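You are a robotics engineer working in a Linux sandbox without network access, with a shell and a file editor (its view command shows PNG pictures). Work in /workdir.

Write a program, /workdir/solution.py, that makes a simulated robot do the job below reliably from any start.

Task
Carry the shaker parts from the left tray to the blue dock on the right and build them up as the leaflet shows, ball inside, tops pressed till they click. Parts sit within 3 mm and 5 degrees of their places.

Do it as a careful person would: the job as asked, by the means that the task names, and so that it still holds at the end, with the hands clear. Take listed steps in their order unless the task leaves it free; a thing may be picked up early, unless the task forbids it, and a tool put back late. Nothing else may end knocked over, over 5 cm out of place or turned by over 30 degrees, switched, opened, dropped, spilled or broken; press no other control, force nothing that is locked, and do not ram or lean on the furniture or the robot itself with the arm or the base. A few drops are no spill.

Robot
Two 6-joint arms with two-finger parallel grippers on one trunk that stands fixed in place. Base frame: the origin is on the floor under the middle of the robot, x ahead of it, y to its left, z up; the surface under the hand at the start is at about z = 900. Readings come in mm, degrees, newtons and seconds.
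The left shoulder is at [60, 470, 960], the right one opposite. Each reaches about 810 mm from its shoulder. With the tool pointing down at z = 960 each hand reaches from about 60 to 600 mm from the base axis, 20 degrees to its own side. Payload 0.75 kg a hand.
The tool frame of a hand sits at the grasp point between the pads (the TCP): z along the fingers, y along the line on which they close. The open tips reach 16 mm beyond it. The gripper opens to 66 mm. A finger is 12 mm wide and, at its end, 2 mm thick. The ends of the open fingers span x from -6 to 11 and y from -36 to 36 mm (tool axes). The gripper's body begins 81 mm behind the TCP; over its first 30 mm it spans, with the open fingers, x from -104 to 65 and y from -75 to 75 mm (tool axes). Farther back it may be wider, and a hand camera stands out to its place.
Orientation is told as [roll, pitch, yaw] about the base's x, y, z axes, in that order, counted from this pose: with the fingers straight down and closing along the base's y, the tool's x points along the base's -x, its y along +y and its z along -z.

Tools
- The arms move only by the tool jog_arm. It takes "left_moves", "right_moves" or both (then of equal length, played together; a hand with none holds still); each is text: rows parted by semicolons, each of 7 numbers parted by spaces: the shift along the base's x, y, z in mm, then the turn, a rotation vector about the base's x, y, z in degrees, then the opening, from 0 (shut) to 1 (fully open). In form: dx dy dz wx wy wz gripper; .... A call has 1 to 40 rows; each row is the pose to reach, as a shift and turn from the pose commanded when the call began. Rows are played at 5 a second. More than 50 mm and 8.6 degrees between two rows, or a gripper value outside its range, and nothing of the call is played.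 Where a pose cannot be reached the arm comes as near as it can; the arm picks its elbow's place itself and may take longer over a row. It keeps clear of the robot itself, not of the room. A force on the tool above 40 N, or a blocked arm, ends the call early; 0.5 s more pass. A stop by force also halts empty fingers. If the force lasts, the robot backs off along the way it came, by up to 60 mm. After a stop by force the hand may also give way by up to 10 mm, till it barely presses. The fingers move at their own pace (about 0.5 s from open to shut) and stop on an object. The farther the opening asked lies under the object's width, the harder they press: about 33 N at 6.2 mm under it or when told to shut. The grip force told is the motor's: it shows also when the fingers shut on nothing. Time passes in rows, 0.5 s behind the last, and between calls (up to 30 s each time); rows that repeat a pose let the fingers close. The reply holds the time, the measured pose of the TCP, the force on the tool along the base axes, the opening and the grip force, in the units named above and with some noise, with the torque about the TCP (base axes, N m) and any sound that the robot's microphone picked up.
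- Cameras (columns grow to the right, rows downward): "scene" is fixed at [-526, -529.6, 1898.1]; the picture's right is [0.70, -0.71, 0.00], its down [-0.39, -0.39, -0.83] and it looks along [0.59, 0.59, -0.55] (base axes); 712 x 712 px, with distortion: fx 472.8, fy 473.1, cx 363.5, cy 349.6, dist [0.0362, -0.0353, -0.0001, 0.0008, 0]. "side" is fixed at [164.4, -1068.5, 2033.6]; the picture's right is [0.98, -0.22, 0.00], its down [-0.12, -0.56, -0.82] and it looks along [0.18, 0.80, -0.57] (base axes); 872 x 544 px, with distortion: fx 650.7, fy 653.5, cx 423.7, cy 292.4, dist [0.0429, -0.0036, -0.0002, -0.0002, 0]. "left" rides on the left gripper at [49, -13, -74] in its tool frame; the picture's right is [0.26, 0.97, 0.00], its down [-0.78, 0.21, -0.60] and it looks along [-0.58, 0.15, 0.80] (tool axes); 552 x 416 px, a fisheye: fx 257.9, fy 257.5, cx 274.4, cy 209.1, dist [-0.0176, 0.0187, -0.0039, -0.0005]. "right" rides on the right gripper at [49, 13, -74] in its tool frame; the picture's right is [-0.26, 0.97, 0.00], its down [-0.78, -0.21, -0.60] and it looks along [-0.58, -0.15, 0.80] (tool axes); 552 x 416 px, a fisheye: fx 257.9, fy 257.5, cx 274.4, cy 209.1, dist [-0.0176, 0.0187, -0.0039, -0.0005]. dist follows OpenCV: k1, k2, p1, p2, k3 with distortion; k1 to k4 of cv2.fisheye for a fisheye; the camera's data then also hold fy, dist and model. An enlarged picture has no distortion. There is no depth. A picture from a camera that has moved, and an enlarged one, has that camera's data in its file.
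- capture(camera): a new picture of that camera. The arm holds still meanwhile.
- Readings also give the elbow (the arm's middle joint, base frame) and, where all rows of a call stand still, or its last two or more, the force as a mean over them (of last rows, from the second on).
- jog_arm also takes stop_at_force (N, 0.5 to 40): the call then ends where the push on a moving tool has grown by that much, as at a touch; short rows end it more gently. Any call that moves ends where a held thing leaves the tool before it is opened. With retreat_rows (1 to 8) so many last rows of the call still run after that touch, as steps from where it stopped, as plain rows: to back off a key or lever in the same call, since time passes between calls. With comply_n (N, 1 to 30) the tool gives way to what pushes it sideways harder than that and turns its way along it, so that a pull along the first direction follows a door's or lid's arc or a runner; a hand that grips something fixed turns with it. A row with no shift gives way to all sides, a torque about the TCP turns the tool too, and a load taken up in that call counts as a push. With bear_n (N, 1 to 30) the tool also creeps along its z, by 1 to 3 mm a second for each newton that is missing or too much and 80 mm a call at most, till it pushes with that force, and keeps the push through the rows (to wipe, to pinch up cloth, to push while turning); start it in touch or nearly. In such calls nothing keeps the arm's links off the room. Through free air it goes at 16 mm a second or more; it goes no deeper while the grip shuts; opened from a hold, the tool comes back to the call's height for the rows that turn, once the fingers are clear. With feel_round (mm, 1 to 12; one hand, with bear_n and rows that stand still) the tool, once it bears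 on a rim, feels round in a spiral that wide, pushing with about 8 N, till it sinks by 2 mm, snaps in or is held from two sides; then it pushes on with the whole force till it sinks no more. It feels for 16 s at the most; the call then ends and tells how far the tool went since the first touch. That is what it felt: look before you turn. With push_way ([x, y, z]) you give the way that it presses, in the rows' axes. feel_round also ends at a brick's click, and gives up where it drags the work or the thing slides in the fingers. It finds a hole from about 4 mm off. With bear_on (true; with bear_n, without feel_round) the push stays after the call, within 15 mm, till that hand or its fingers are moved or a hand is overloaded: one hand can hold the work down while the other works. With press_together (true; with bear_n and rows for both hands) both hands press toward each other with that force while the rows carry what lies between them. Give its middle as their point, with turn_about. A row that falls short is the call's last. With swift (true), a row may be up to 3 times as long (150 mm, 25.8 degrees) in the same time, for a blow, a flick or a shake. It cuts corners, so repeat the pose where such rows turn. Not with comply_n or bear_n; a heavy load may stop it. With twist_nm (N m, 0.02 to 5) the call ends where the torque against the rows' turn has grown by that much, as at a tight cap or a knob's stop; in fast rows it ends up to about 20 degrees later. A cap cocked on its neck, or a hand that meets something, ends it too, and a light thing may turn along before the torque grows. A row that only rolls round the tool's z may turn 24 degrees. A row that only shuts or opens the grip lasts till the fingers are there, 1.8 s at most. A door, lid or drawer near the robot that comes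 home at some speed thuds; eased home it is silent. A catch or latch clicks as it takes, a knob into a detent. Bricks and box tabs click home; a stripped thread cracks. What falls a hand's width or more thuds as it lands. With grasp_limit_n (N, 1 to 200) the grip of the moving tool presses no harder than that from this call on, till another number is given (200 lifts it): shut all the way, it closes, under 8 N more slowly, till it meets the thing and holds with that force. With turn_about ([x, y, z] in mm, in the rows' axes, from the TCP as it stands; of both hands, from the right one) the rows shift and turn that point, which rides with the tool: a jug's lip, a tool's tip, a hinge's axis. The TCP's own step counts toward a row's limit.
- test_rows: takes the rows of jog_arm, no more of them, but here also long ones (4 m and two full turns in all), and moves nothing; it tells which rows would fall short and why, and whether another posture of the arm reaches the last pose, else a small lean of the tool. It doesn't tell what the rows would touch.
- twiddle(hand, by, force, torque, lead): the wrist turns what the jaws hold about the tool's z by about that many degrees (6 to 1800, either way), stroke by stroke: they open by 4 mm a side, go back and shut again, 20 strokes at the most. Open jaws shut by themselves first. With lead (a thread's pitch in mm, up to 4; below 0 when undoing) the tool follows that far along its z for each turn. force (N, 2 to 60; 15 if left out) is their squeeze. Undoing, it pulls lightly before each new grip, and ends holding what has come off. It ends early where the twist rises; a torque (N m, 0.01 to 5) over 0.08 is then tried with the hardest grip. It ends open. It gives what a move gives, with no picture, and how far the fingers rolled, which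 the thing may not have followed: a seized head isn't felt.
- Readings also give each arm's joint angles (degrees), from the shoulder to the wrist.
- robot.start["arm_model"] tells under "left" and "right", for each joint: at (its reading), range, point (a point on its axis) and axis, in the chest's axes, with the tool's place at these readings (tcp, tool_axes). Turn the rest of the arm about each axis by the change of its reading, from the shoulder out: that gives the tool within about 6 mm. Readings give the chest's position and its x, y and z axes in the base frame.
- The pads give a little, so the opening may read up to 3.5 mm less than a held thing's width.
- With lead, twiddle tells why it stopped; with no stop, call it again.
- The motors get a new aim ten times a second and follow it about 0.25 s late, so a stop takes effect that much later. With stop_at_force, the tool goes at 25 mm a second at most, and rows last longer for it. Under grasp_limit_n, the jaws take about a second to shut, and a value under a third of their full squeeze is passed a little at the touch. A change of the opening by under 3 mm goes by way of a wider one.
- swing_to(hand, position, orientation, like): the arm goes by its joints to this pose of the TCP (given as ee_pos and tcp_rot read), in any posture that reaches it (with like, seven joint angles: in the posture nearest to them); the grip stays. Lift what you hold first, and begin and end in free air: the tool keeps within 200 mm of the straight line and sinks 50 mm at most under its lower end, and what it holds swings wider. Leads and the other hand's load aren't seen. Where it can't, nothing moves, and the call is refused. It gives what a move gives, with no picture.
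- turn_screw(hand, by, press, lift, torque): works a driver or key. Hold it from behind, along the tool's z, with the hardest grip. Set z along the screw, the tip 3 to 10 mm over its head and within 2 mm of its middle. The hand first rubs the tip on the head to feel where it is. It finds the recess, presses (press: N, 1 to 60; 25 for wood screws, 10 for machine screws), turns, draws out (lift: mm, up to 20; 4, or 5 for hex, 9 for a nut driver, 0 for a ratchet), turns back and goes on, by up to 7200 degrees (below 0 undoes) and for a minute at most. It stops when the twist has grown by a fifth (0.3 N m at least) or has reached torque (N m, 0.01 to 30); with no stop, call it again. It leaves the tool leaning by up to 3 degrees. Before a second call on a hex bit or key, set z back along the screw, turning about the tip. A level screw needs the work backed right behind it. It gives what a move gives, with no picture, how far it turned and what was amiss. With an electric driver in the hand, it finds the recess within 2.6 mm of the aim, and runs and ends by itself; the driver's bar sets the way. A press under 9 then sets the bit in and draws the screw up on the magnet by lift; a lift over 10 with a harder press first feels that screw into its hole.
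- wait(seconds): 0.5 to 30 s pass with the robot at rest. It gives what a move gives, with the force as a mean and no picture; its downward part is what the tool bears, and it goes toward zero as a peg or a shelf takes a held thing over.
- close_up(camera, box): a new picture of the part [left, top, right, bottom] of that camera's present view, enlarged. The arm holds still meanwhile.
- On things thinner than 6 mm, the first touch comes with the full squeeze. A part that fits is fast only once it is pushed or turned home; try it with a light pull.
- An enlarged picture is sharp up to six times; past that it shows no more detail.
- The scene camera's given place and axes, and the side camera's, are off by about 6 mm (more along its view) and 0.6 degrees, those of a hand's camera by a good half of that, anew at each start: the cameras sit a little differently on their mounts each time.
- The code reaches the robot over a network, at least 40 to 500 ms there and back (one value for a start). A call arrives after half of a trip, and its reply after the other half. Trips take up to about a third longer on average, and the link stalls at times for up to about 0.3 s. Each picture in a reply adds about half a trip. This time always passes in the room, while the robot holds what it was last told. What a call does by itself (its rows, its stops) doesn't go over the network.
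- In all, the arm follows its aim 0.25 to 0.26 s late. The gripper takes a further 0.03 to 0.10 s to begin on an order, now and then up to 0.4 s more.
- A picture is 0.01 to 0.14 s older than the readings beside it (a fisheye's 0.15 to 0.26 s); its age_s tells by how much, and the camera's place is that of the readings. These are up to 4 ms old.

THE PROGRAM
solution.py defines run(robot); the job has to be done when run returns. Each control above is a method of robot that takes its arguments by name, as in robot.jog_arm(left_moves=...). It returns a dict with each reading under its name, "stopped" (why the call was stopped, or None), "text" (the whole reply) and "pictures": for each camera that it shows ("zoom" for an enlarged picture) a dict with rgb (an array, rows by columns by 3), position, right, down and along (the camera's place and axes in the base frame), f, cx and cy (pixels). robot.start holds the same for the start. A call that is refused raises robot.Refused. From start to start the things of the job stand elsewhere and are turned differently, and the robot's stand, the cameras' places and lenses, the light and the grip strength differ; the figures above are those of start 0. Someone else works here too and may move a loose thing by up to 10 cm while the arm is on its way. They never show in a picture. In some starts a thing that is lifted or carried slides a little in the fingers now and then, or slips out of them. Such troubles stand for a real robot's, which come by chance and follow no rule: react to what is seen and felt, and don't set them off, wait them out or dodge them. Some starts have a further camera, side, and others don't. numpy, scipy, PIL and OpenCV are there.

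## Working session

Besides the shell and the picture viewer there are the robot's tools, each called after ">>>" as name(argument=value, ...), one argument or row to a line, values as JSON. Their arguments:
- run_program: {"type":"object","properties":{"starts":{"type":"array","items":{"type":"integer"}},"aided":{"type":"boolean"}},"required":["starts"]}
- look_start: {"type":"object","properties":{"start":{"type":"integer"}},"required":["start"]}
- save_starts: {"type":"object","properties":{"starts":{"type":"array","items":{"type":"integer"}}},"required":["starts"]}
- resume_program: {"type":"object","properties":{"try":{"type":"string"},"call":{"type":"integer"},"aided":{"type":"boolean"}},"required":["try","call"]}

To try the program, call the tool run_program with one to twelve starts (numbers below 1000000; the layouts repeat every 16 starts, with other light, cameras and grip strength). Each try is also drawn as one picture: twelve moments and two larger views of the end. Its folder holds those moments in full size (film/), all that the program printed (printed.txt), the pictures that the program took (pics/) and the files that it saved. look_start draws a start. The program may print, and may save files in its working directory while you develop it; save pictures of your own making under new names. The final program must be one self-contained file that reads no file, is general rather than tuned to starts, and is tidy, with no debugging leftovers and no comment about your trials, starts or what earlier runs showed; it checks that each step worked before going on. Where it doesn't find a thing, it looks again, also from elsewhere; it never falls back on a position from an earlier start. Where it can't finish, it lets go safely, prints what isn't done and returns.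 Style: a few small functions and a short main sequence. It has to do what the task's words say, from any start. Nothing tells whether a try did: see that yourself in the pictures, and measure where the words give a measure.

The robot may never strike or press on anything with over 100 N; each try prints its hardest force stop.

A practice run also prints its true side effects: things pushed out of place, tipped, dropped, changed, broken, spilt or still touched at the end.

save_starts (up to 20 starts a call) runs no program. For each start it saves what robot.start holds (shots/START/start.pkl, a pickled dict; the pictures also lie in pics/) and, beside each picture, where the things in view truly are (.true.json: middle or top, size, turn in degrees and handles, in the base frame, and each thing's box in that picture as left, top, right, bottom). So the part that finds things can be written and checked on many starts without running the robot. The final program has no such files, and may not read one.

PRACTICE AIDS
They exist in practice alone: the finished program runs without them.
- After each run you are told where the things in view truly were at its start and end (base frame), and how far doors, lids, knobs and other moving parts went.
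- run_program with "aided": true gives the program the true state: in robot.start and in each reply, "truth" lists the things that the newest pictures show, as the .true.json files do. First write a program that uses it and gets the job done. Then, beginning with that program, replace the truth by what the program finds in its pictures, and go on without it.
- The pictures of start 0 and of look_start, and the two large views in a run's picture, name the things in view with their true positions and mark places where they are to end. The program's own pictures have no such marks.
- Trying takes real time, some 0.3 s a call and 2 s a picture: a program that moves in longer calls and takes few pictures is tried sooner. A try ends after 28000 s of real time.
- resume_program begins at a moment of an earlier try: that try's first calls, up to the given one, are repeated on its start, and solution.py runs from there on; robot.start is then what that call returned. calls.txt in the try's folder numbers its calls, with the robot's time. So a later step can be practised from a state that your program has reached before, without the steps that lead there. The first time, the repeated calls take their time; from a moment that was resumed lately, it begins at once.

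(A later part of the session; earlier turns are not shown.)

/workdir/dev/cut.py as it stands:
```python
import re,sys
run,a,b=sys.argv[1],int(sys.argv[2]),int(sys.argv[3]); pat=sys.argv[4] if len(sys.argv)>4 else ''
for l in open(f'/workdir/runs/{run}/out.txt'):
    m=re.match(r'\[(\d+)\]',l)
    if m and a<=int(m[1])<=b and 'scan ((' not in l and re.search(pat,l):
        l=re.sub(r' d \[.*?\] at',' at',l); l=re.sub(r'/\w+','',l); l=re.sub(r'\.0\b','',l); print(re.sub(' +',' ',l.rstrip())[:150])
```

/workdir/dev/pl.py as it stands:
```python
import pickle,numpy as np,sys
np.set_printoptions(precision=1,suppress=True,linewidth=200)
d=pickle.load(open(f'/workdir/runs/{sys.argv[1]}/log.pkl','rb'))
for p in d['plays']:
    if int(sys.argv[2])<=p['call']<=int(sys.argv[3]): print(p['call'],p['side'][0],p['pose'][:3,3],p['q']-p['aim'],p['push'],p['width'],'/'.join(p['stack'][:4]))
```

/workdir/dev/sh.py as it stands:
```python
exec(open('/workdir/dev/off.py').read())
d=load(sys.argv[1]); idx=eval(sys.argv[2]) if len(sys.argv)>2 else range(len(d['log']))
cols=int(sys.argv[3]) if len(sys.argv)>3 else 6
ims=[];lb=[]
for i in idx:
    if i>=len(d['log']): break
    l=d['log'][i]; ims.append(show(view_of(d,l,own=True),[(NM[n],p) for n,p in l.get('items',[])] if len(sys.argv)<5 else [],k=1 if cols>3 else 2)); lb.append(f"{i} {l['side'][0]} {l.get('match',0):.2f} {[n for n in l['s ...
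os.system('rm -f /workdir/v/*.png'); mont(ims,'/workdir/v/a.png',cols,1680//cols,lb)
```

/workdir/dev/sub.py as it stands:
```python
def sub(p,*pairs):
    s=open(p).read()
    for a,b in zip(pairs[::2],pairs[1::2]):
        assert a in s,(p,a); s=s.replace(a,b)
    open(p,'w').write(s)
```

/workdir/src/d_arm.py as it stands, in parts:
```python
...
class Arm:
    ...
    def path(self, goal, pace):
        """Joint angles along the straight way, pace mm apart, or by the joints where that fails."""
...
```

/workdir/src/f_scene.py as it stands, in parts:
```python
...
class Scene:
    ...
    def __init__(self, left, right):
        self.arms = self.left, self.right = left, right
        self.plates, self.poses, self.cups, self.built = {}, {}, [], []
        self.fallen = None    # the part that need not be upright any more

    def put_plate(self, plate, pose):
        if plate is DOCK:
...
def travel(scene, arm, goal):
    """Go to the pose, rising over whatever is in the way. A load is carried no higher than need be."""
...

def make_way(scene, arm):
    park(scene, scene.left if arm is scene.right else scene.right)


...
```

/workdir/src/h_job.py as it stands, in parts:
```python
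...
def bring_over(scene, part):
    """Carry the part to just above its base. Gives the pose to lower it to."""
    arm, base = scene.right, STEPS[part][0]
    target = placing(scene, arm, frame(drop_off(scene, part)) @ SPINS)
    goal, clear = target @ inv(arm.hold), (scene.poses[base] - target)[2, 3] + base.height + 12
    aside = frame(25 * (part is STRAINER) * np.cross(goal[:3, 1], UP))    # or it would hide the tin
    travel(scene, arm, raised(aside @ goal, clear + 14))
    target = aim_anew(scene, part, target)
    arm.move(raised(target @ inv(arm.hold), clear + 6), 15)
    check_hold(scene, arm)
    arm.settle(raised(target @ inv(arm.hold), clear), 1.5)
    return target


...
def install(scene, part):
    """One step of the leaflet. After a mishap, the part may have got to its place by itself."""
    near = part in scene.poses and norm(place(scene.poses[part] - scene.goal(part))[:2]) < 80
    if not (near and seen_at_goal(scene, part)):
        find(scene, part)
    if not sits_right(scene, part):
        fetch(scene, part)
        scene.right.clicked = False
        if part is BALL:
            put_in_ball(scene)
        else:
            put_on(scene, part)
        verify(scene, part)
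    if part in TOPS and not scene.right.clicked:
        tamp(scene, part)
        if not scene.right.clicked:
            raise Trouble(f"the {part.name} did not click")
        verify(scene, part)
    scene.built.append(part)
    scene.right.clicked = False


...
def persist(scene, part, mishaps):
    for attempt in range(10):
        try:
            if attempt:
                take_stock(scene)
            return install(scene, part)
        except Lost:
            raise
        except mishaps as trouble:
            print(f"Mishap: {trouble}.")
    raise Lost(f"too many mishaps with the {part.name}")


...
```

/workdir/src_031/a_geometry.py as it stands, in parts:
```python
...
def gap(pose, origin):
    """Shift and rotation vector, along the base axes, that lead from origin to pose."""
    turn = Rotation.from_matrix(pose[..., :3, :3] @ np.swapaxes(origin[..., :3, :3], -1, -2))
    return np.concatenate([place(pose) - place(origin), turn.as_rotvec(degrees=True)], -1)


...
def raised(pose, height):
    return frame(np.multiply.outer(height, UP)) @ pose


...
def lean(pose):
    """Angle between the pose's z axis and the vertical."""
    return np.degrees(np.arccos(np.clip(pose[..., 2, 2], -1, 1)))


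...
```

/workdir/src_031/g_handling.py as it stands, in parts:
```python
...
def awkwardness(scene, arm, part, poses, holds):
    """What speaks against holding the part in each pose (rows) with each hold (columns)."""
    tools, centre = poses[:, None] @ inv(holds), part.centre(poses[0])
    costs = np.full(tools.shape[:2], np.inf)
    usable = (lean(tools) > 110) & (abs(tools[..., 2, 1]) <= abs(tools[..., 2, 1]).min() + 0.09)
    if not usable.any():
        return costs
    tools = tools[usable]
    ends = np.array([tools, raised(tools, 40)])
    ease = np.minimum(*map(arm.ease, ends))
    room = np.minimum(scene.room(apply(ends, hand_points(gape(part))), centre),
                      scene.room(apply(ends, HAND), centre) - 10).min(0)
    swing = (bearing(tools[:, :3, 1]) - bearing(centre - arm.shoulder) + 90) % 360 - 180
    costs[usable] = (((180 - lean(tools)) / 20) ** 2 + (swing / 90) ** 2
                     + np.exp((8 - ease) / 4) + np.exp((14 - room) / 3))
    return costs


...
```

>>> run_program(
  starts=[4807,4802,4801],
  aided=true,
)

```text
start 4807: the program ran to its end; ended at 1020 s after 770 calls; force stops 0; side effects: none; picture: runs/032_start4807/film.png
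truly, at the start (base frame, mm): shaker tin middle [442.0, 134.0, 957.0], turned 178.0 degrees; chilling ball middle [566.0, 285.0, 916.0], turned -116.0 degrees; copper jigger middle [379.0, 320.0, 939.0], turned -178.0 degrees; strainer top middle [355.0, 150.0, 930.0], turned -91.0 degrees; shaker cap middle [532.0, 179.0, 911.0], turned 161.0 degrees; drying tray middle [392.0, 240.0, 906.0], turned -91.0 degrees; plastic cup middle [400.0, 460.0, 944.0], turned -90.0 degrees; plastic cup middle [510.0, 460.0, 944.0], turned 10.0 degrees; plastic cup middle [360.0, 560.0, 944.0], turned 60.0 degrees; plastic cup middle [470.0, 550.0, 944.0], turned -40.0 degrees; lane two send button middle [621.0, 152.0, 902.0], slid to -0.0 (shut 0.0, open 2.0); lane three send button middle [607.0, -80.0, 902.0], slid to -0.0 (shut 0.0, open 2.0); lane one send button middle [650.0, 386.0, 902.0], slid to -0.0 (shut 0.0, open 2.0); shaker dock middle [420.0, -420.0, 920.0], turned -90.0 degrees
truly, at the end (base frame, mm): shaker tin middle [421.0, -387.0, 969.0], turned 112.0 degrees; chilling ball middle [422.0, -387.0, 936.0], turned 158.0 degrees; copper jigger middle [379.0, 320.0, 939.0], turned -178.0 degrees; strainer top middle [421.0, -387.0, 1039.0], turned -153.0 degrees; shaker cap middle [421.0, -387.0, 1062.0], turned 85.0 degrees; shaker dock middle [420.0, -420.0, 920.0], turned -90.0 degrees; lane four send button middle [611.0, -312.0, 902.0], slid to -0.0 (shut 0.0, open 2.0); plastic cup middle [400.0, 460.0, 944.0], turned -90.0 degrees; plastic cup middle [360.0, 560.0, 944.0], turned 60.0 degrees; lane five send button middle [629.0, -544.0, 902.0], slid to -0.0 (shut 0.0, open 2.0); plastic cup middle [470.0, 550.0, 944.0], turned -40.0 degrees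; plastic cup middle [510.0, 460.0, 944.0], turned 10.0 degrees; drying tray middle [392.0, 240.0, 906.0], turned -91.0 degrees; tall glass middle [400.0, 690.0, 975.0], turned -90.0 degrees; leaflet middle [744.0, -185.0, 1033.0], turned -92.0 degrees; lane three send button middle [607.0, -80.0, 902.0], slid to -0.0 (shut 0.0, open 2.0)
truly, parts that move: lane two send button slides from 0 (shut) to 2 (open) mm: -0 at the start, -0 to -0 on the way, -0 at the end; lane three send button slides from 0 (shut) to 2 (open) mm: -0 at the start, -0 to -0 on the way, -0 at the end; lane one send button slides from 0 (shut) to 2 (open) mm: -0 at the start, -0 to -0 on the way, -0 at the end; lane four send button slides from 0 (shut) to 2 (open) mm: -0 at the start, -0 to -0 on the way, -0 at the end; lane five send button slides from 0 (shut) to 2 (open) mm: -0 at the start, -0 to -0 on the way, -0 at the end
the cap does not show where it was expected

start 4802: the program ran to its end; ended at 1102 s after 944 calls; force stops 0; side effects: none; picture: runs/032_start4802/film.png
truly, at the start (base frame, mm): shaker tin middle [421.0, 320.0, 957.0], turned -156.0 degrees; chilling ball middle [514.0, 359.0, 916.0], turned 33.0 degrees; copper jigger middle [301.0, 334.0, 939.0], turned 41.0 degrees; strainer top middle [407.0, 167.0, 926.0], turned 40.0 degrees; shaker cap middle [240.0, 415.0, 911.0], turned -57.0 degrees; plastic cup middle [350.0, 610.0, 944.0], turned -90.0 degrees; drying tray middle [355.0, 385.0, 906.0], turned -90.0 degrees; plastic cup middle [460.0, 610.0, 944.0], turned 10.0 degrees; shaker dock middle [370.0, -270.0, 920.0], turned -90.0 degrees; plastic cup middle [310.0, 710.0, 944.0], turned 60.0 degrees; plastic cup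 middle [420.0, 700.0, 944.0], turned -40.0 degrees; sponge middle [320.0, -710.0, 916.0]; lane five send button middle [579.0, -394.0, 902.0], slid to -0.0 (shut 0.0, open 2.0); lane one send button middle [600.0, 537.0, 902.0], slid to -0.0 (shut 0.0, open 2.0); lane two send button middle [571.0, 302.0, 902.0], slid to -0.0 (shut 0.0, open 2.0); jigger middle [550.0, 730.0, 944.0], turned -90.0 degrees
truly, at the end (base frame, mm): shaker tin middle [371.0, -238.0, 969.0], turned 149.0 degrees; chilling ball middle [369.0, -241.0, 936.0], turned -34.0 degrees; copper jigger middle [301.0, 334.0, 939.0], turned 41.0 degrees; strainer top middle [371.0, -238.0, 1039.0], turned 3.0 degrees; shaker cap middle [371.0, -238.0, 1062.0], turned -133.0 degrees; shaker dock middle [370.0, -270.0, 920.0], turned -90.0 degrees; lane four send button middle [561.0, -161.0, 902.0], slid to -0.0 (shut 0.0, open 2.0); drying tray middle [355.0, 385.0, 906.0], turned -90.0 degrees; plastic cup middle [350.0, 610.0, 944.0], turned -90.0 degrees; lane five send button middle [579.0, -394.0, 902.0], slid to -0.0 (shut 0.0, open 2.0); plastic cup middle [460.0, 610.0, 944.0], turned 10.0 degrees; plastic cup middle [310.0, 710.0, 944.0], turned 60.0 degrees; plastic cup middle [420.0, 700.0, 944.0], turned -40.0 degrees; lane three send button middle [557.0, 70.0, 902.0], slid to -0.0 (shut 0.0, open 2.0)
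truly, parts that move: lane five send button slides from 0 (shut) to 2 (open) mm: -0 at the start, -0 to -0 on the way, -0 at the end; lane one send button slides from 0 (shut) to 2 (open) mm: -0 at the start, -0 to -0 on the way, -0 at the end; lane two send button slides from 0 (shut) to 2 (open) mm: -0 at the start, -0 to -0 on the way, -0 at the end; lane three send button slides from 0 (shut) to 2 (open) mm: -0 at the start, -0 to -0 on the way, -0 at the end; lane four send button slides from 0 (shut) to 2 (open) mm: -0 at the start, -0 to -0 on the way, -0 at the end

start 4801: the program ran to its end; ended at 1139 s after 931 calls; force stops 0; side effects: none; picture: runs/032_start4801/film.png
truly, at the start (base frame, mm): shaker tin middle [588.0, 390.0, 953.0], turned 57.0 degrees; chilling ball middle [487.0, 454.0, 920.0], turned 18.0 degrees; copper jigger middle [537.0, 42.0, 935.0], turned 157.0 degrees; strainer top middle [447.0, 254.0, 930.0], turned -135.0 degrees; shaker cap middle [376.0, 454.0, 915.0], turned 140.0 degrees; drying tray middle [447.0, 341.0, 906.0], turned -90.0 degrees; shaker dock middle [470.0, -320.0, 920.0], turned -90.0 degrees; plastic cup middle [450.0, 560.0, 944.0], turned -90.0 degrees; sponge middle [420.0, -760.0, 916.0]; plastic cup middle [560.0, 560.0, 944.0], turned 10.0 degrees
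truly, at the end (base frame, mm): shaker tin middle [470.0, -287.0, 969.0], turned -11.0 degrees; chilling ball middle [468.0, -286.0, 936.0], turned -147.0 degrees; copper jigger middle [537.0, 42.0, 935.0], turned 157.0 degrees; strainer top middle [470.0, -287.0, 1039.0], turned 178.0 degrees; shaker cap middle [470.0, -287.0, 1062.0], turned -104.0 degrees; shaker dock middle [470.0, -320.0, 920.0], turned -90.0 degrees; lane four send button middle [661.0, -211.0, 902.0], slid to -0.0 (shut 0.0, open 2.0); lane five send button middle [679.0, -444.0, 902.0], slid to -0.0 (shut 0.0, open 2.0); plastic cup middle [450.0, 560.0, 944.0], turned -90.0 degrees; drying tray middle [447.0, 341.0, 906.0], turned -90.0 degrees; plastic cup middle [410.0, 660.0, 944.0], turned 60.0 degrees; lane three send button middle [657.0, 20.0, 902.0], slid to -0.0 (shut 0.0, open 2.0); plastic cup middle [560.0, 560.0, 944.0], turned 10.0 degrees; plastic cup middle [520.0, 650.0, 944.0], turned -40.0 degrees
truly, parts that move: lane one send button slides from 0 (shut) to 2 (open) mm: -0 at the start, -0 to -0 on the way, -0 at the end; lane two send button slides from 0 (shut) to 2 (open) mm: -0 at the start, -0 to -0 on the way, -0 at the end; lane three send button slides from 0 (shut) to 2 (open) mm: -0 at the start, -0 to -0 on the way, -0 at the end; shaker lid turns from 0 (shut) to 100 (open) degrees: 100 at the start, 100 to 100 on the way, 100 at the end; lane four send button slides from 0 (shut) to 2 (open) mm: -0 at the start, -0 to -0 on the way, -0 at the end; lane five send button slides from 0 (shut) to 2 (open) mm: -0 at the start, -0 to -0 on the way, -0 at the end
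```

```bash
cd /workdir; for s in 4807 4802 4801; do echo == $s; grep -E "EXP|HEARD|PRINT|seen_at_goal.* ball|landed" runs/032_start$s/out.txt | sed -e "s/\.0\b//g; s/'//g; s/, /,/g" | awk '/ball/{f=1} f' | cut -c1-170; done
```

```text
== 4807
[241]   #53 r seen_at_goal/verify ball 1.00 d [ 1.96  0.37  0.27 -0.    0.  ] at [ 433.7 -385.7  936.7] lean 0.5 ([421,-388,936],1)
[283] landed [-0.18 -0.4   0.36] 4.5
[312] EXP picked (ball,[421,-388,936],1) ( tin,[421,-388,969],0)
[334] landed [0.24 0.54 2.92] 3.3
[340] EXP put (ball,[422,-388,936],3) ( tin,[421,-388,969],0) ( top,[421,-388,1040],0)
[344] EXP gap [ 0.24 -0.34 -0.  ] 0.35325600499844767
[365] EXP picked (ball,[422,-388,936],2) ( tin,[421,-388,969],0) ( top,[421,-389,1077],0)
[388] landed [-0.03  0.1   2.04] 1.8
[394] EXP put (ball,[422,-388,936],2) ( tin,[421,-388,969],0) ( top,[421,-387,1040],0)
[397] EXP gap [ 0.27 -0.05 -0.05] 0.3643203516800098
[415] EXP picked (ball,[422,-388,936],2) ( tin,[421,-388,969],0) ( top,[421,-388,1076],0)
[436] landed [-0.2  -0.06  3.24] 2.9
[442] EXP put (ball,[422,-388,936],2) ( tin,[421,-388,969],0) ( top,[421,-388,1040],0)
[446] EXP gap [ 1.01 -0.22  0.09] 0.36179122015482706
[464] EXP picked (ball,[422,-388,936],2) ( tin,[421,-388,969],0) ( top,[421,-387,1077],0)
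[486] landed [-0.15 -0.12  2.13] 1.9
[492] EXP put (ball,[422,-388,936],2) ( tin,[421,-388,969],0) ( top,[421,-388,1040],0)
[495] EXP gap [ 0.19 -0.26  1.45] 0.7071401961276697
[509] landed [-0.59  0.08  1.48] 7.7
[514] HEARD snap jog_arm [play,nudge,press,tamp] [3.9,0.6,14.4]
[522] EXP clicked (ball,[422,-388,936],2) ( tin,[421,-388,969],0) ( top,[421,-388,1039],0)
[534] landed [-0.   -0.34  0.06] 9.7
[544] EXP tamped (ball,[422,-387,936],2) ( tin,[421,-388,969],0) ( top,[421,-388,1039],0)
[556] landed [-0.33 -0.36  0.31] 7.1
[567] EXP tamped (ball,[421,-387,936],2) ( tin,[421,-388,969],0) ( top,[421,-388,1039],0)
[582] PRINT the cap does not show where it was expected
[636] landed [-0.14 -0.53  0.83] 11.1
[687] landed [-0.61 -0.41  2.12] 2.4
[707] landed [-0.34  0.18  1.1 ] 6.6
[712] HEARD snap jog_arm [play,nudge,press,tamp] [4.8,0.7,13.6]
[721] EXP clicked (ball,[422,-388,936],2) ( tin,[421,-388,969],0) ( top,[421,-388,1039],0) ( cap,[421,-388,1062],0)
[733] landed [-0.16 -0.04  0.82] 6.8
[745] EXP tamped (ball,[422,-387,936],2) ( tin,[421,-388,969],0) ( top,[421,-388,1039],0) ( cap,[421,-388,1062],0)
[757] landed [-0.26 -0.17  0.65] 5.3
[770] EXP tamped (ball,[422,-387,936],2) ( tin,[421,-387,969],0) ( top,[421,-387,1039],0) ( cap,[421,-387,1062],0)
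== 4802
[279]   #52 r seen_at_goal/verify ball 0.96 d [-0.77  0.02  0.24 -0.   -0.  ] at [ 362.2 -238.3  936.9] lean 0.4 ([369,-238,936],1)
[317] landed [ 0.47 -0.53  0.14] 10.1
[347] EXP picked (ball,[369,-238,936],1) ( tin,[370,-237,969],0)
[367] landed [ 0.24 -0.17  2.68] 2.8
[373] EXP put (ball,[369,-238,936],1) ( tin,[370,-237,969],0) ( top,[371,-238,1040],0)
[377] EXP gap [0.07 0.19 0.69] 0.7413375072101988
[397] EXP picked (ball,[369,-238,936],1) ( tin,[370,-237,969],0) ( top,[371,-237,1076],0)
[417] landed [-0.14 -0.17  3.12] 3.4
[423] EXP put (ball,[369,-239,936],1) ( tin,[370,-238,969],0) ( top,[371,-237,1040],0)
[426] EXP gap [-0.19 -0.04 -0.08] 0.5953146141220191
[444] EXP picked (ball,[369,-239,936],1) ( tin,[370,-238,969],0) ( top,[369,-239,1079],1)
[464] landed [-0.18 -0.16  1.66] 2.5
[470] EXP put (ball,[369,-239,936],1) ( tin,[370,-238,969],0) ( top,[370,-238,1040],0)
[473] EXP gap [-0.01 -0.22 -0.03] 0.5561669843036349
[491] EXP picked (ball,[369,-239,936],2) ( tin,[370,-238,969],0) ( top,[369,-239,1079],0)
[512] landed [-0.28 -0.05  3.31] 2.5
[518] EXP put (ball,[369,-239,936],2) ( tin,[370,-238,969],0) ( top,[371,-238,1040],0)
[521] EXP gap [-0.07 -0.24  0.02] 0.5833453553383318
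[539] landed [-0.63 -0.31  1.02] 7.9
[544] HEARD snap jog_arm [play,nudge,press,tamp] [3.3,4.8,14.3]
[553] EXP clicked (ball,[369,-240,936],3) ( tin,[370,-238,969],0) ( top,[370,-238,1039],0)
[565] landed [-0.54  0.44  0.21] 6.7
[576] EXP tamped (ball,[369,-240,936],5) ( tin,[370,-238,969],0) ( top,[370,-238,1039],0)
[595] landed [0.27 0.62 0.44] 9.2
[605] EXP tamped (ball,[369,-240,936],5) ( tin,[370,-238,969],0) ( top,[370,-238,1039],0)
[650] landed [ 0.28 -0.03  0.73] 9.1
[683] EXP picked (ball,[369,-240,936],5) ( tin,[370,-238,969],0) ( top,[370,-238,1039],0) ( cap,[320,-12,941],0)
[705] landed [-0.33  0.19  1.75] 5.6
[712] EXP put (ball,[369,-240,936],5) ( tin,[370,-238,969],0) ( top,[370,-238,1039],0) ( cap,[370,-238,1064],0)
[716] EXP gap [0.19 0.02 0.07] 0.3908242366326617
[734] EXP picked (ball,[369,-240,936],5) ( tin,[370,-238,969],0) ( top,[370,-238,1039],0) ( cap,[370,-238,1105],1)
[757] landed [-0.42 -0.03  3.47] 3.1
[763] EXP put (ball,[369,-241,936],6) ( tin,[370,-238,969],0) ( top,[370,-238,1039],0) ( cap,[370,-238,1064],0)
[767] EXP gap [0.33 0.62 0.14] 0.4651980475131059
[785] EXP picked (ball,[369,-240,936],6) ( tin,[371,-238,969],0) ( top,[371,-238,1039],0) ( cap,[369,-239,1104],1)
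[810] landed [-0.28  0.02  3.43] 2.2
[816] EXP put (ball,[369,-241,936],6) ( tin,[370,-238,969],0) ( top,[370,-238,1039],0) ( cap,[371,-238,1064],0)
[819] EXP gap [ 0.32 -0.05  0.35] 0.6342005225524641
[837] EXP picked (ball,[369,-241,936],6) ( tin,[370,-238,969],0) ( top,[370,-238,1039],0) ( cap,[369,-239,1103],1)
[862] landed [ 0.24 -0.31  2.98] 2.6
[868] EXP put (ball,[370,-241,936],7) ( tin,[371,-238,969],0) ( top,[371,-238,1039],0) ( cap,[371,-238,1064],0)
[871] EXP gap [0.47 0.05 0.17] 0.5633473365202153
[885] landed [-1.16 -0.61  1.53] 6.1
[890] HEARD snap jog_arm [play,nudge,press,tamp] [3.6,2.3,11.6]
[898] EXP clicked (ball,[370,-241,936],7) ( tin,[371,-238,969],0) ( top,[371,-238,1039],0) ( cap,[371,-238,1062],0)
[909] landed [-0.38 -0.63  1.1 ] 6.1
[918] EXP tamped (ball,[370,-241,936],7) ( tin,[371,-238,969],0) ( top,[371,-238,1039],0) ( cap,[371,-238,1062],0)
[933] landed [-0.38 -0.45  1.1 ] 6.3
[944] EXP tamped (ball,[369,-241,936],8) ( tin,[371,-238,969],0) ( top,[371,-238,1039],0) ( cap,[371,-238,1062],0)
== 4801
[249]   #52 r seen_at_goal/verify ball 1.00 d [ 0.86  0.69  0.56 -0.    0.  ] at [ 467.1 -294.6  937. ] lean 0.5 ([470,-287,936],1)
[297] landed [ 1.87 -0.44 -0.05] 10.3
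[330] EXP picked (ball,[470,-287,936],1) ( tin,[471,-287,969],0) ( top,[416,-4,964],0)
[350] landed [-0.2   0.27  3.49] 2.2
[356] EXP put (ball,[470,-287,936],3) ( tin,[471,-287,969],0) ( top,[471,-287,1040],0)
[359] EXP gap [ 0.15  0.13 -0.13] 0.4139543893142464
[377] EXP picked (ball,[470,-287,936],2) ( tin,[471,-287,969],0) ( top,[469,-289,1080],1)
[400] landed [0.01 0.5  1.6 ] 4.7
[406] EXP put (ball,[471,-287,936],4) ( tin,[470,-287,969],0) ( top,[470,-287,1040],0)
[409] EXP gap [-0.59  0.55  0.13] 0.6819113282210976
[427] EXP picked (ball,[471,-287,936],4) ( tin,[470,-287,969],0) ( top,[469,-287,1078],0)
[450] landed [-0.15 -0.31  2.01] 2.9
[456] EXP put (ball,[471,-287,936],5) ( tin,[471,-287,969],0) ( top,[471,-287,1040],0)
[459] EXP gap [0.21 0.41 0.08] 0.6443061884743355
[476] EXP picked (ball,[471,-287,936],5) ( tin,[471,-287,969],0) ( top,[470,-288,1078],0)
[496] landed [ 0.29 -0.25  1.09] 3.3
[502] EXP put (ball,[471,-287,936],5) ( tin,[471,-287,969],0) ( top,[470,-287,1040],0)
[505] EXP gap [-0.3   0.38  0.09] 0.6526721820361181
[519] landed [0.38 0.68 0.19] 10
[525] HEARD snap jog_arm [play,nudge,press,tamp] [7.4,3.7,16.7]
[533] EXP clicked (ball,[471,-287,936],4) ( tin,[470,-287,969],0) ( top,[470,-287,1039],0)
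[544] landed [-0.84 -0.62  0.19] 6.5
[558] EXP tamped (ball,[469,-288,936],2) ( tin,[470,-287,969],0) ( top,[470,-287,1039],0)
[571] landed [-0.54 -0.32  0.28] 7.5
[584] EXP tamped (ball,[469,-288,936],2) ( tin,[470,-287,969],0) ( top,[470,-287,1039],0)
[626] landed [-1.32 -0.23 -0.64] 11.5
[656] EXP picked (ball,[469,-288,936],2) ( tin,[470,-287,969],0) ( top,[470,-287,1039],0) ( cap,[412,-5,945],0)
[680] landed [0.31 0.42 1.74] 4.7
[687] EXP put (ball,[469,-288,936],2) ( tin,[470,-287,969],0) ( top,[470,-287,1039],0) ( cap,[470,-287,1064],0)
[690] EXP gap [0.51 0.53 0.05] 0.33573404602236995
[709] EXP picked (ball,[468,-285,936],8) ( tin,[470,-287,969],0) ( top,[470,-287,1039],0) ( cap,[470,-285,1105],1)
[732] landed [ 0.75 -0.14  2.68] 3.5
[738] EXP put (ball,[469,-285,936],7) ( tin,[470,-287,969],0) ( top,[470,-287,1039],0) ( cap,[470,-288,1064],0)
[741] EXP gap [0.94 0.27 0.29] 0.4601631891497158
[760] EXP picked (ball,[469,-285,936],7) ( tin,[470,-287,969],0) ( top,[470,-287,1039],0) ( cap,[469,-288,1102],0)
[786] landed [0.16 0.19 1.93] 4
[792] EXP put (ball,[469,-285,936],7) ( tin,[470,-287,969],0) ( top,[470,-287,1039],0) ( cap,[470,-288,1064],0)
[795] EXP gap [0.34 0.14 0.19] 0.5833987061435364
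[815] EXP picked (ball,[469,-285,936],7) ( tin,[470,-287,969],0) ( top,[470,-287,1039],0) ( cap,[469,-287,1103],1)
[840] landed [-0.13 -0.41  3.26] 2.1
[846] EXP put (ball,[469,-286,936],6) ( tin,[470,-288,969],0) ( top,[470,-288,1039],0) ( cap,[470,-288,1064],0)
[849] EXP gap [0.47 0.39 0.  ] 0.6472968780964415
[864] landed [-0.21 -0.15  1.09] 6.4
[871] HEARD snap jog_arm [play,nudge,press,tamp] [5.5,3.4,14]
[879] EXP clicked (ball,[469,-286,936],6) ( tin,[470,-288,969],0) ( top,[470,-288,1039],0) ( cap,[470,-288,1062],0)
[890] landed [-0.75  0.43  0.53] 6.9
[904] EXP tamped (ball,[469,-286,936],6) ( tin,[470,-288,969],0) ( top,[470,-288,1039],0) ( cap,[470,-288,1062],0)
[918] landed [-0.65 -0.58  0.83] 7.7
[931] EXP tamped (ball,[468,-286,936],6) ( tin,[470,-287,969],0) ( top,[470,-287,1039],0) ( cap,[470,-287,1062],0)
```

```bash
cd /workdir && python dev/pl.py 032_start4801 540 558 | cut -c1-100; echo; python dev/pl.py 032_start4802 535 551 | cut -c1-100; echo;  python dev/pl.py 032_start4802 562 576 | cut -c1-100; python dev/sh.py 032_start4802 "[48,49,50,51,52]" 3; python dev/cut.py 032_start4802 235 280 | cut -c1-160
```

```text
540 r [ 470.5 -293.9 1084. ] [ 0.2  2.2  0.2 -0.2  0.1 -0.1] 4.9 12.1 nudge/land/tamp/run
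541 r [ 471.  -293.7 1082.1] [ 0.2  2.2  0.2 -0.2 -0.1 -0. ] 4.7 12.1 nudge/land/tamp/run
542 r [ 470.6 -293.9 1081.6] [ 0.2  2.1  0.2 -0.2 -0.2 -0. ] 5.5 12.1 nudge/land/tamp/run
543 r [ 469.6 -294.2 1081.8] [ 0.1  1.7  0.4 -0.2 -0.3 -0. ] 2.9 12.1 nudge/land/tamp/run
544 r [ 469.2 -294.3 1081.8] [ 0.1  1.7  0.2 -0.2  0.1 -0. ] 6.5 12.1 nudge/land/tamp/run
545 r [ 469.2 -294.2 1081.8] [ 0.1  1.6 -0.1 -0.2  0.4 -0. ] 9.0 12.1 nudge/press/tamp/run
546 r [ 470.  -293.9 1081.8] [ 0.1  1.5 -0.3 -0.2  0.3 -0. ] 7.9 12.1 nudge/press/tamp/run
547 r [ 470.  -293.9 1081.7] [ 0.1  1.5 -0.7 -0.2  0.6 -0.1] 9.0 12.1 nudge/press/tamp/run
548 r [ 470.1 -293.8 1081.6] [ 0.1  1.5 -1.  -0.2  0.8 -0.1] 11.4 12.1 nudge/press/tamp/run
549 r [ 469.6 -294.  1081.7] [ 0.1  1.  -0.7 -0.2  0.4  0. ] 12.2 12.1 nudge/press/tamp/run
550 r [ 469.6 -294.  1081.7] [ 0.   0.8 -0.7 -0.1  0.4 -0. ] 14.3 12.1 nudge/press/tamp/run
551 r [ 469.3 -294.2 1081.6] [ 0.1  0.5 -0.7 -0.2  0.4 -0. ] 15.8 12.1 nudge/press/tamp/run
552 r [ 469.4 -294.2 1081.7] [ 0.1  0.1 -0.4 -0.2 -0.  -0. ] 15.4 12.1 nudge/press/tamp/run
553 r [ 469.4 -294.2 1081.6] [ 0.  -0.1 -0.5 -0.2  0.1 -0.1] 17.5 12.1 nudge/press/tamp/run
554 r [ 469.3 -294.3 1081.6] [ 0.  -0.2 -0.1 -0.2 -0.2 -0.1] 14.9 12.1 nudge/relax/tamp/run
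555 r [ 468.8 -294.5 1081.8] [ 0.  -0.2  0.2 -0.2 -0.1 -0. ] 7.6 12.1 nudge/relax/tamp/run
556 r [ 469.1 -294.2 1081.9] [-0.  -0.1  0.3 -0.1  0.   0. ] 1.0 12.1 nudge/relax/tamp/run
557 r [ 468.9 -293.8 1115.7] [ 0.1 -0.1  1.4 -0.1 -0.8  0.2] -4.0 12.1 follow/move/tamp/run

535 r [ 367.  -235.1 1085.3] [ 0.2  2.4 -0.5 -0.1  0.3  0.3] 3.1 11.6 nudge/land/tamp/install
536 r [ 365.9 -235.8 1083.4] [ 0.3  2.1 -0.1 -0.1  0.   0.4] 3.9 11.6 nudge/land/tamp/install
537 r [ 366.1 -235.8 1083.5] [ 0.3  2.1 -0.4 -0.1  0.3  0.4] 2.8 11.6 nudge/land/tamp/install
538 r [ 365.8 -236.5 1083.4] [ 0.3  1.8 -0.3 -0.1  0.1  0.3] 6.8 11.6 nudge/land/tamp/install
539 r [ 365.9 -236.6 1083.2] [ 0.3  1.7 -0.4 -0.1  0.3  0.2] 7.9 11.6 nudge/land/tamp/install
540 r [ 366.2 -236.4 1083.2] [ 0.3  1.6 -0.6 -0.1  0.4  0.2] 9.8 11.6 nudge/press/tamp/install
541 r [ 366.7 -236.2 1083.3] [ 0.3  1.6 -1.  -0.1  0.6  0.2] 9.6 11.6 nudge/press/tamp/install
542 r [ 366.3 -236.6 1083.2] [ 0.4  1.3 -0.9 -0.2  0.5  0.3] 11.3 11.6 nudge/press/tamp/install
543 r [ 366.  -236.9 1082.7] [ 0.4  1.  -1.  -0.2  0.6  0.3] 12.8 11.6 nudge/press/tamp/install
544 r [ 366.6 -236.4 1082.4] [ 0.3  1.1 -1.3 -0.1  0.8  0.3] 14.3 11.6 nudge/press/tamp/install
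545 r [ 366.6 -236.5 1082.4] [ 0.2  1.  -0.9  0.   0.4  0.1] 11.3 11.6 nudge/relax/tamp/install
546 r [ 366.5 -236.6 1082.4] [ 0.2  0.9 -0.6  0.   0.1  0.1] 7.8 11.6 nudge/relax/tamp/install
547 r [ 365.9 -237.1 1082.5] [ 0.2  1.  -0.3  0.   0.2  0.1] 0.5 11.6 nudge/relax/tamp/install
548 r [ 365.6 -237.8 1116.7] [ 0.   0.4  0.4 -0.1 -0.1  0.2] -5.2 11.6 follow/move/tamp/install
549 r [ 335.1 -257.1 1148.5] [-0.2  1.9 -0.3  0.   0.5 -0.3] 4.4 11.6 follow/travel/approach/seen_at
550 r [ 334.3 -256.9 1148.6] [ 0.   1.6  0.  -0.1  0.2  0. ] 1.1 65.8 grip/approach/seen_at_goal/ver

562 r [ 366.2 -235.7 1082.2] [ 0.1  2.3 -0.3 -0.   0.2  0.3] 4.8 12.2 nudge/land/tamp/run
563 r [ 365.7 -236.  1082.2] [ 0.2  2.  -0.2 -0.1  0.1  0.3] 5.8 12.1 nudge/land/tamp/run
564 r [ 365.6 -236.1 1082.1] [ 0.3  2.  -0.4 -0.1  0.2  0.4] 6.1 12.1 nudge/land/tamp/run
565 r [ 365.7 -236.2 1082.1] [ 0.3  1.9 -0.5 -0.1  0.3  0.3] 6.7 12.1 nudge/land/tamp/run
566 r [ 365.6 -236.3 1082. ] [ 0.4  1.7 -0.6 -0.1  0.3  0.4] 8.2 12.1 nudge/press/tamp/run
567 r [ 365.8 -236.8 1082. ] [ 0.3  1.4 -0.7 -0.1  0.4  0.2] 10.6 12.1 nudge/press/tamp/run
568 r [ 365.7 -237.1 1082. ] [ 0.3  1.2 -0.8 -0.1  0.5  0.2] 12.8 12.1 nudge/press/tamp/run
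569 r [ 365.8 -237.2 1082. ] [ 0.3  1.  -1.  -0.1  0.6  0.2] 14.2 12.1 nudge/press/tamp/run
570 r [ 365.7 -237.3 1082.1] [ 0.3  0.8 -1.1 -0.1  0.8  0.1] 15.8 12.1 nudge/press/tamp/run
571 r [ 365.5 -237.2 1082. ] [ 0.2  0.3 -0.8 -0.   0.3  0.1] 16.8 12.1 nudge/press/tamp/run
572 r [ 365.5 -237.3 1082.1] [ 0.2  0.1 -0.3 -0.  -0.1  0.1] 11.4 12.1 nudge/relax/tamp/run
573 r [ 365.3 -237.4 1082.4] [ 0.2  0.1 -0.1 -0.  -0.1  0.1] 10.7 12.1 nudge/relax/tamp/run
574 r [ 365.1 -237.6 1082.5] [ 0.2  0.1  0.3 -0.  -0.2  0.1] 1.2 12.1 nudge/relax/tamp/run
575 r [ 364.1 -239.1 1116.1] [ 0.1 -0.   0.8  0.  -0.2  0.2] -4.7 12.1 follow/move/tamp/run
[250] landed [0.44 0.12 8.87] 1.8
[252] #50 r check_hold ball 0.79 at [ 362.4 -239.1 1027.4] lean 0.2 ([368, -239, 1027], 0)
[254] #51 r aim_anew tin's mouth 0.72 at [ 363.2 -238.2 969.5] lean 0.4 ([370, -237, 969], 0)
[262] landed [ 0.23 -0.4 -1.11] 2.1
[279] #52 r seen_at_goal ball 0.96 at [ 362.2 -238.3 936.9] lean 0.4 ([369, -238, 936], 1)
[279] seen_at_goal ('ball', True)
[279] install ('ball', 332.7)
```

View /workdir/v/a.png

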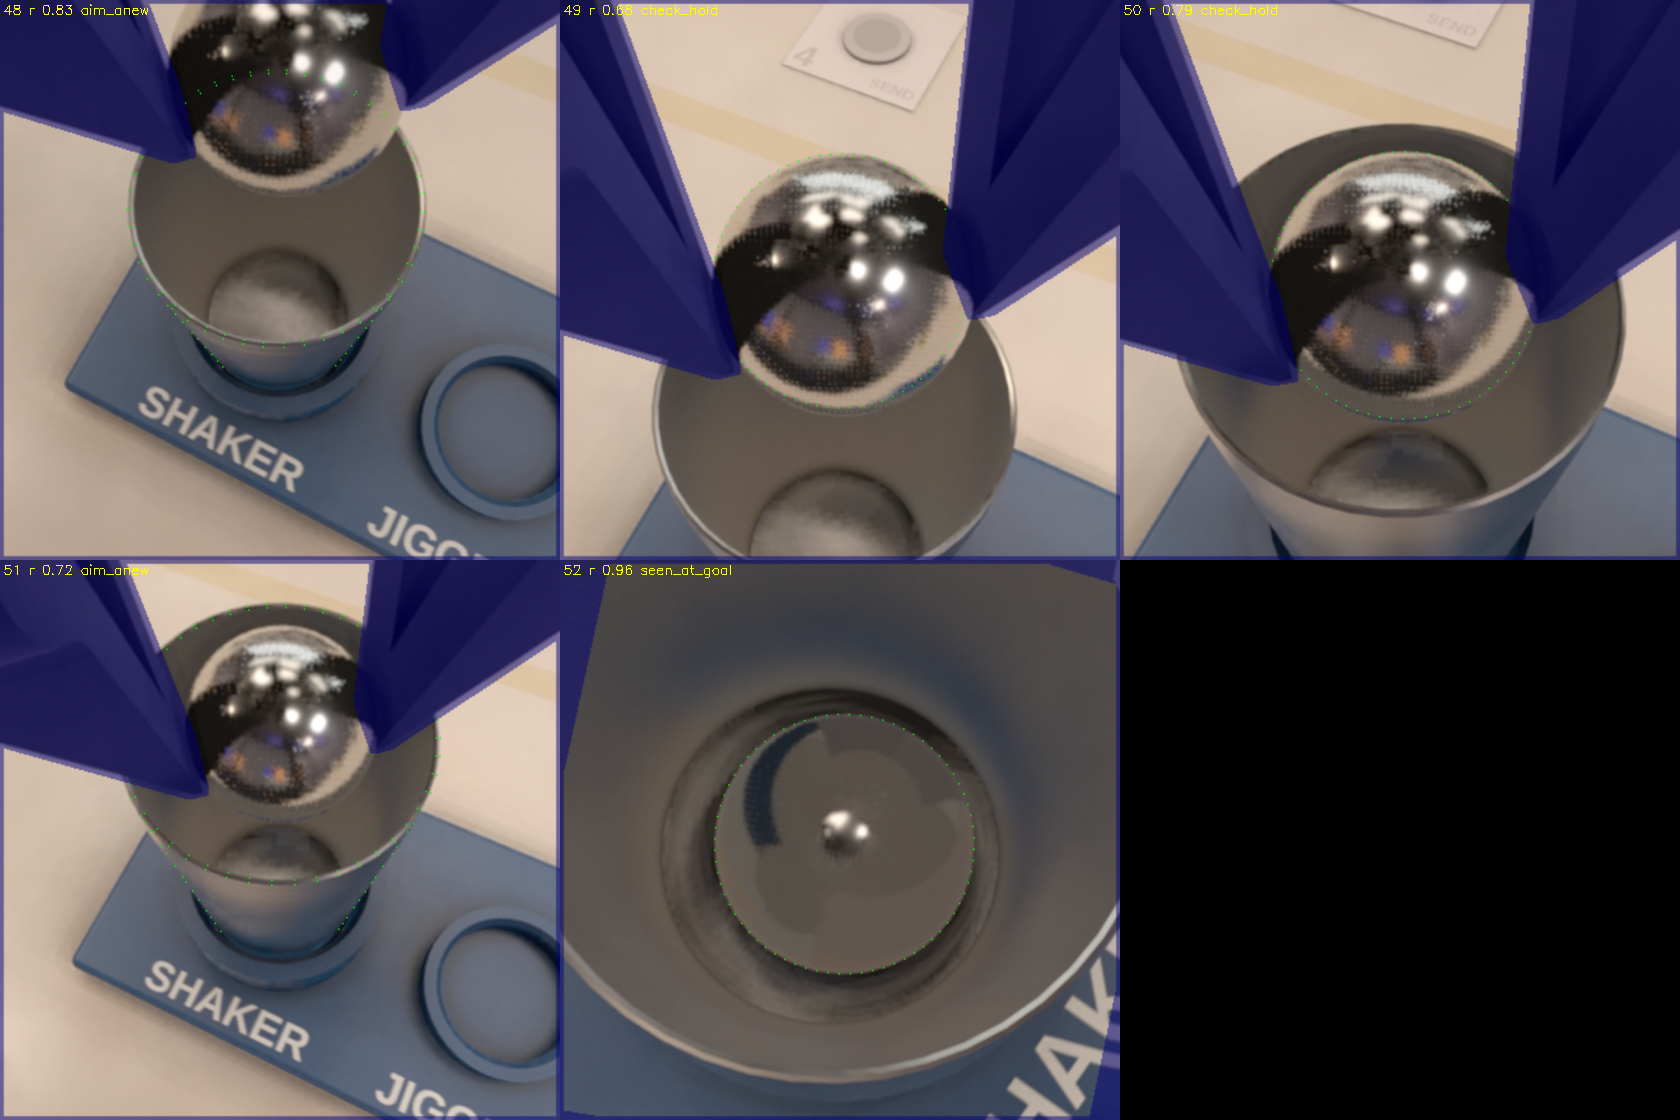

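```bash
cd /workdir && python - <<'E'
import sys; sys.path.insert(0,'dev')
from sub import sub
sub('src/f_scene.py','''        self.fallen = None    # the part that need not be upright any more
''','''        self.fallen = None    # the part that need not be upright any more
        self.tried = []       # tool poses used in the present step; a new attempt prefers others
''')
sub('src/g_handling.py','''    costs[usable] = (((180 - lean(tools)) / 20) ** 2 + (swing / 90) ** 2
''','''    repeats = sum(np.exp(-(norm(gap(tools, tried), axis=1) / 30) ** 2) for tried in scene.tried)
    costs[usable] = (((180 - lean(tools)) / 20) ** 2 + (swing / 90) ** 2 + repeats / 4
''','''    make_way(scene, arm)
    travel(scene, arm, raised(grasp, above + 20))
''','''    scene.tried.append(grasp)
    make_way(scene, arm)
    travel(scene, arm, raised(grasp, above + 20))
''')
sub('src/h_job.py','''    travel(scene, arm, raised(aside @ goal, clear + 14))
''','''    travel(scene, arm, raised(aside @ goal, clear + 14))
    scene.tried.append(goal)
''','''    scene.built.append(part)
    scene.right.clicked = False
''','''    scene.built.append(part)
    scene.right.clicked, scene.tried = False, []
''','for attempt in range(10):','for attempt in range(18):')
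E
awk 'length>105' src/*.py; bash dev/build.sh full
```

```text
(no output)
```

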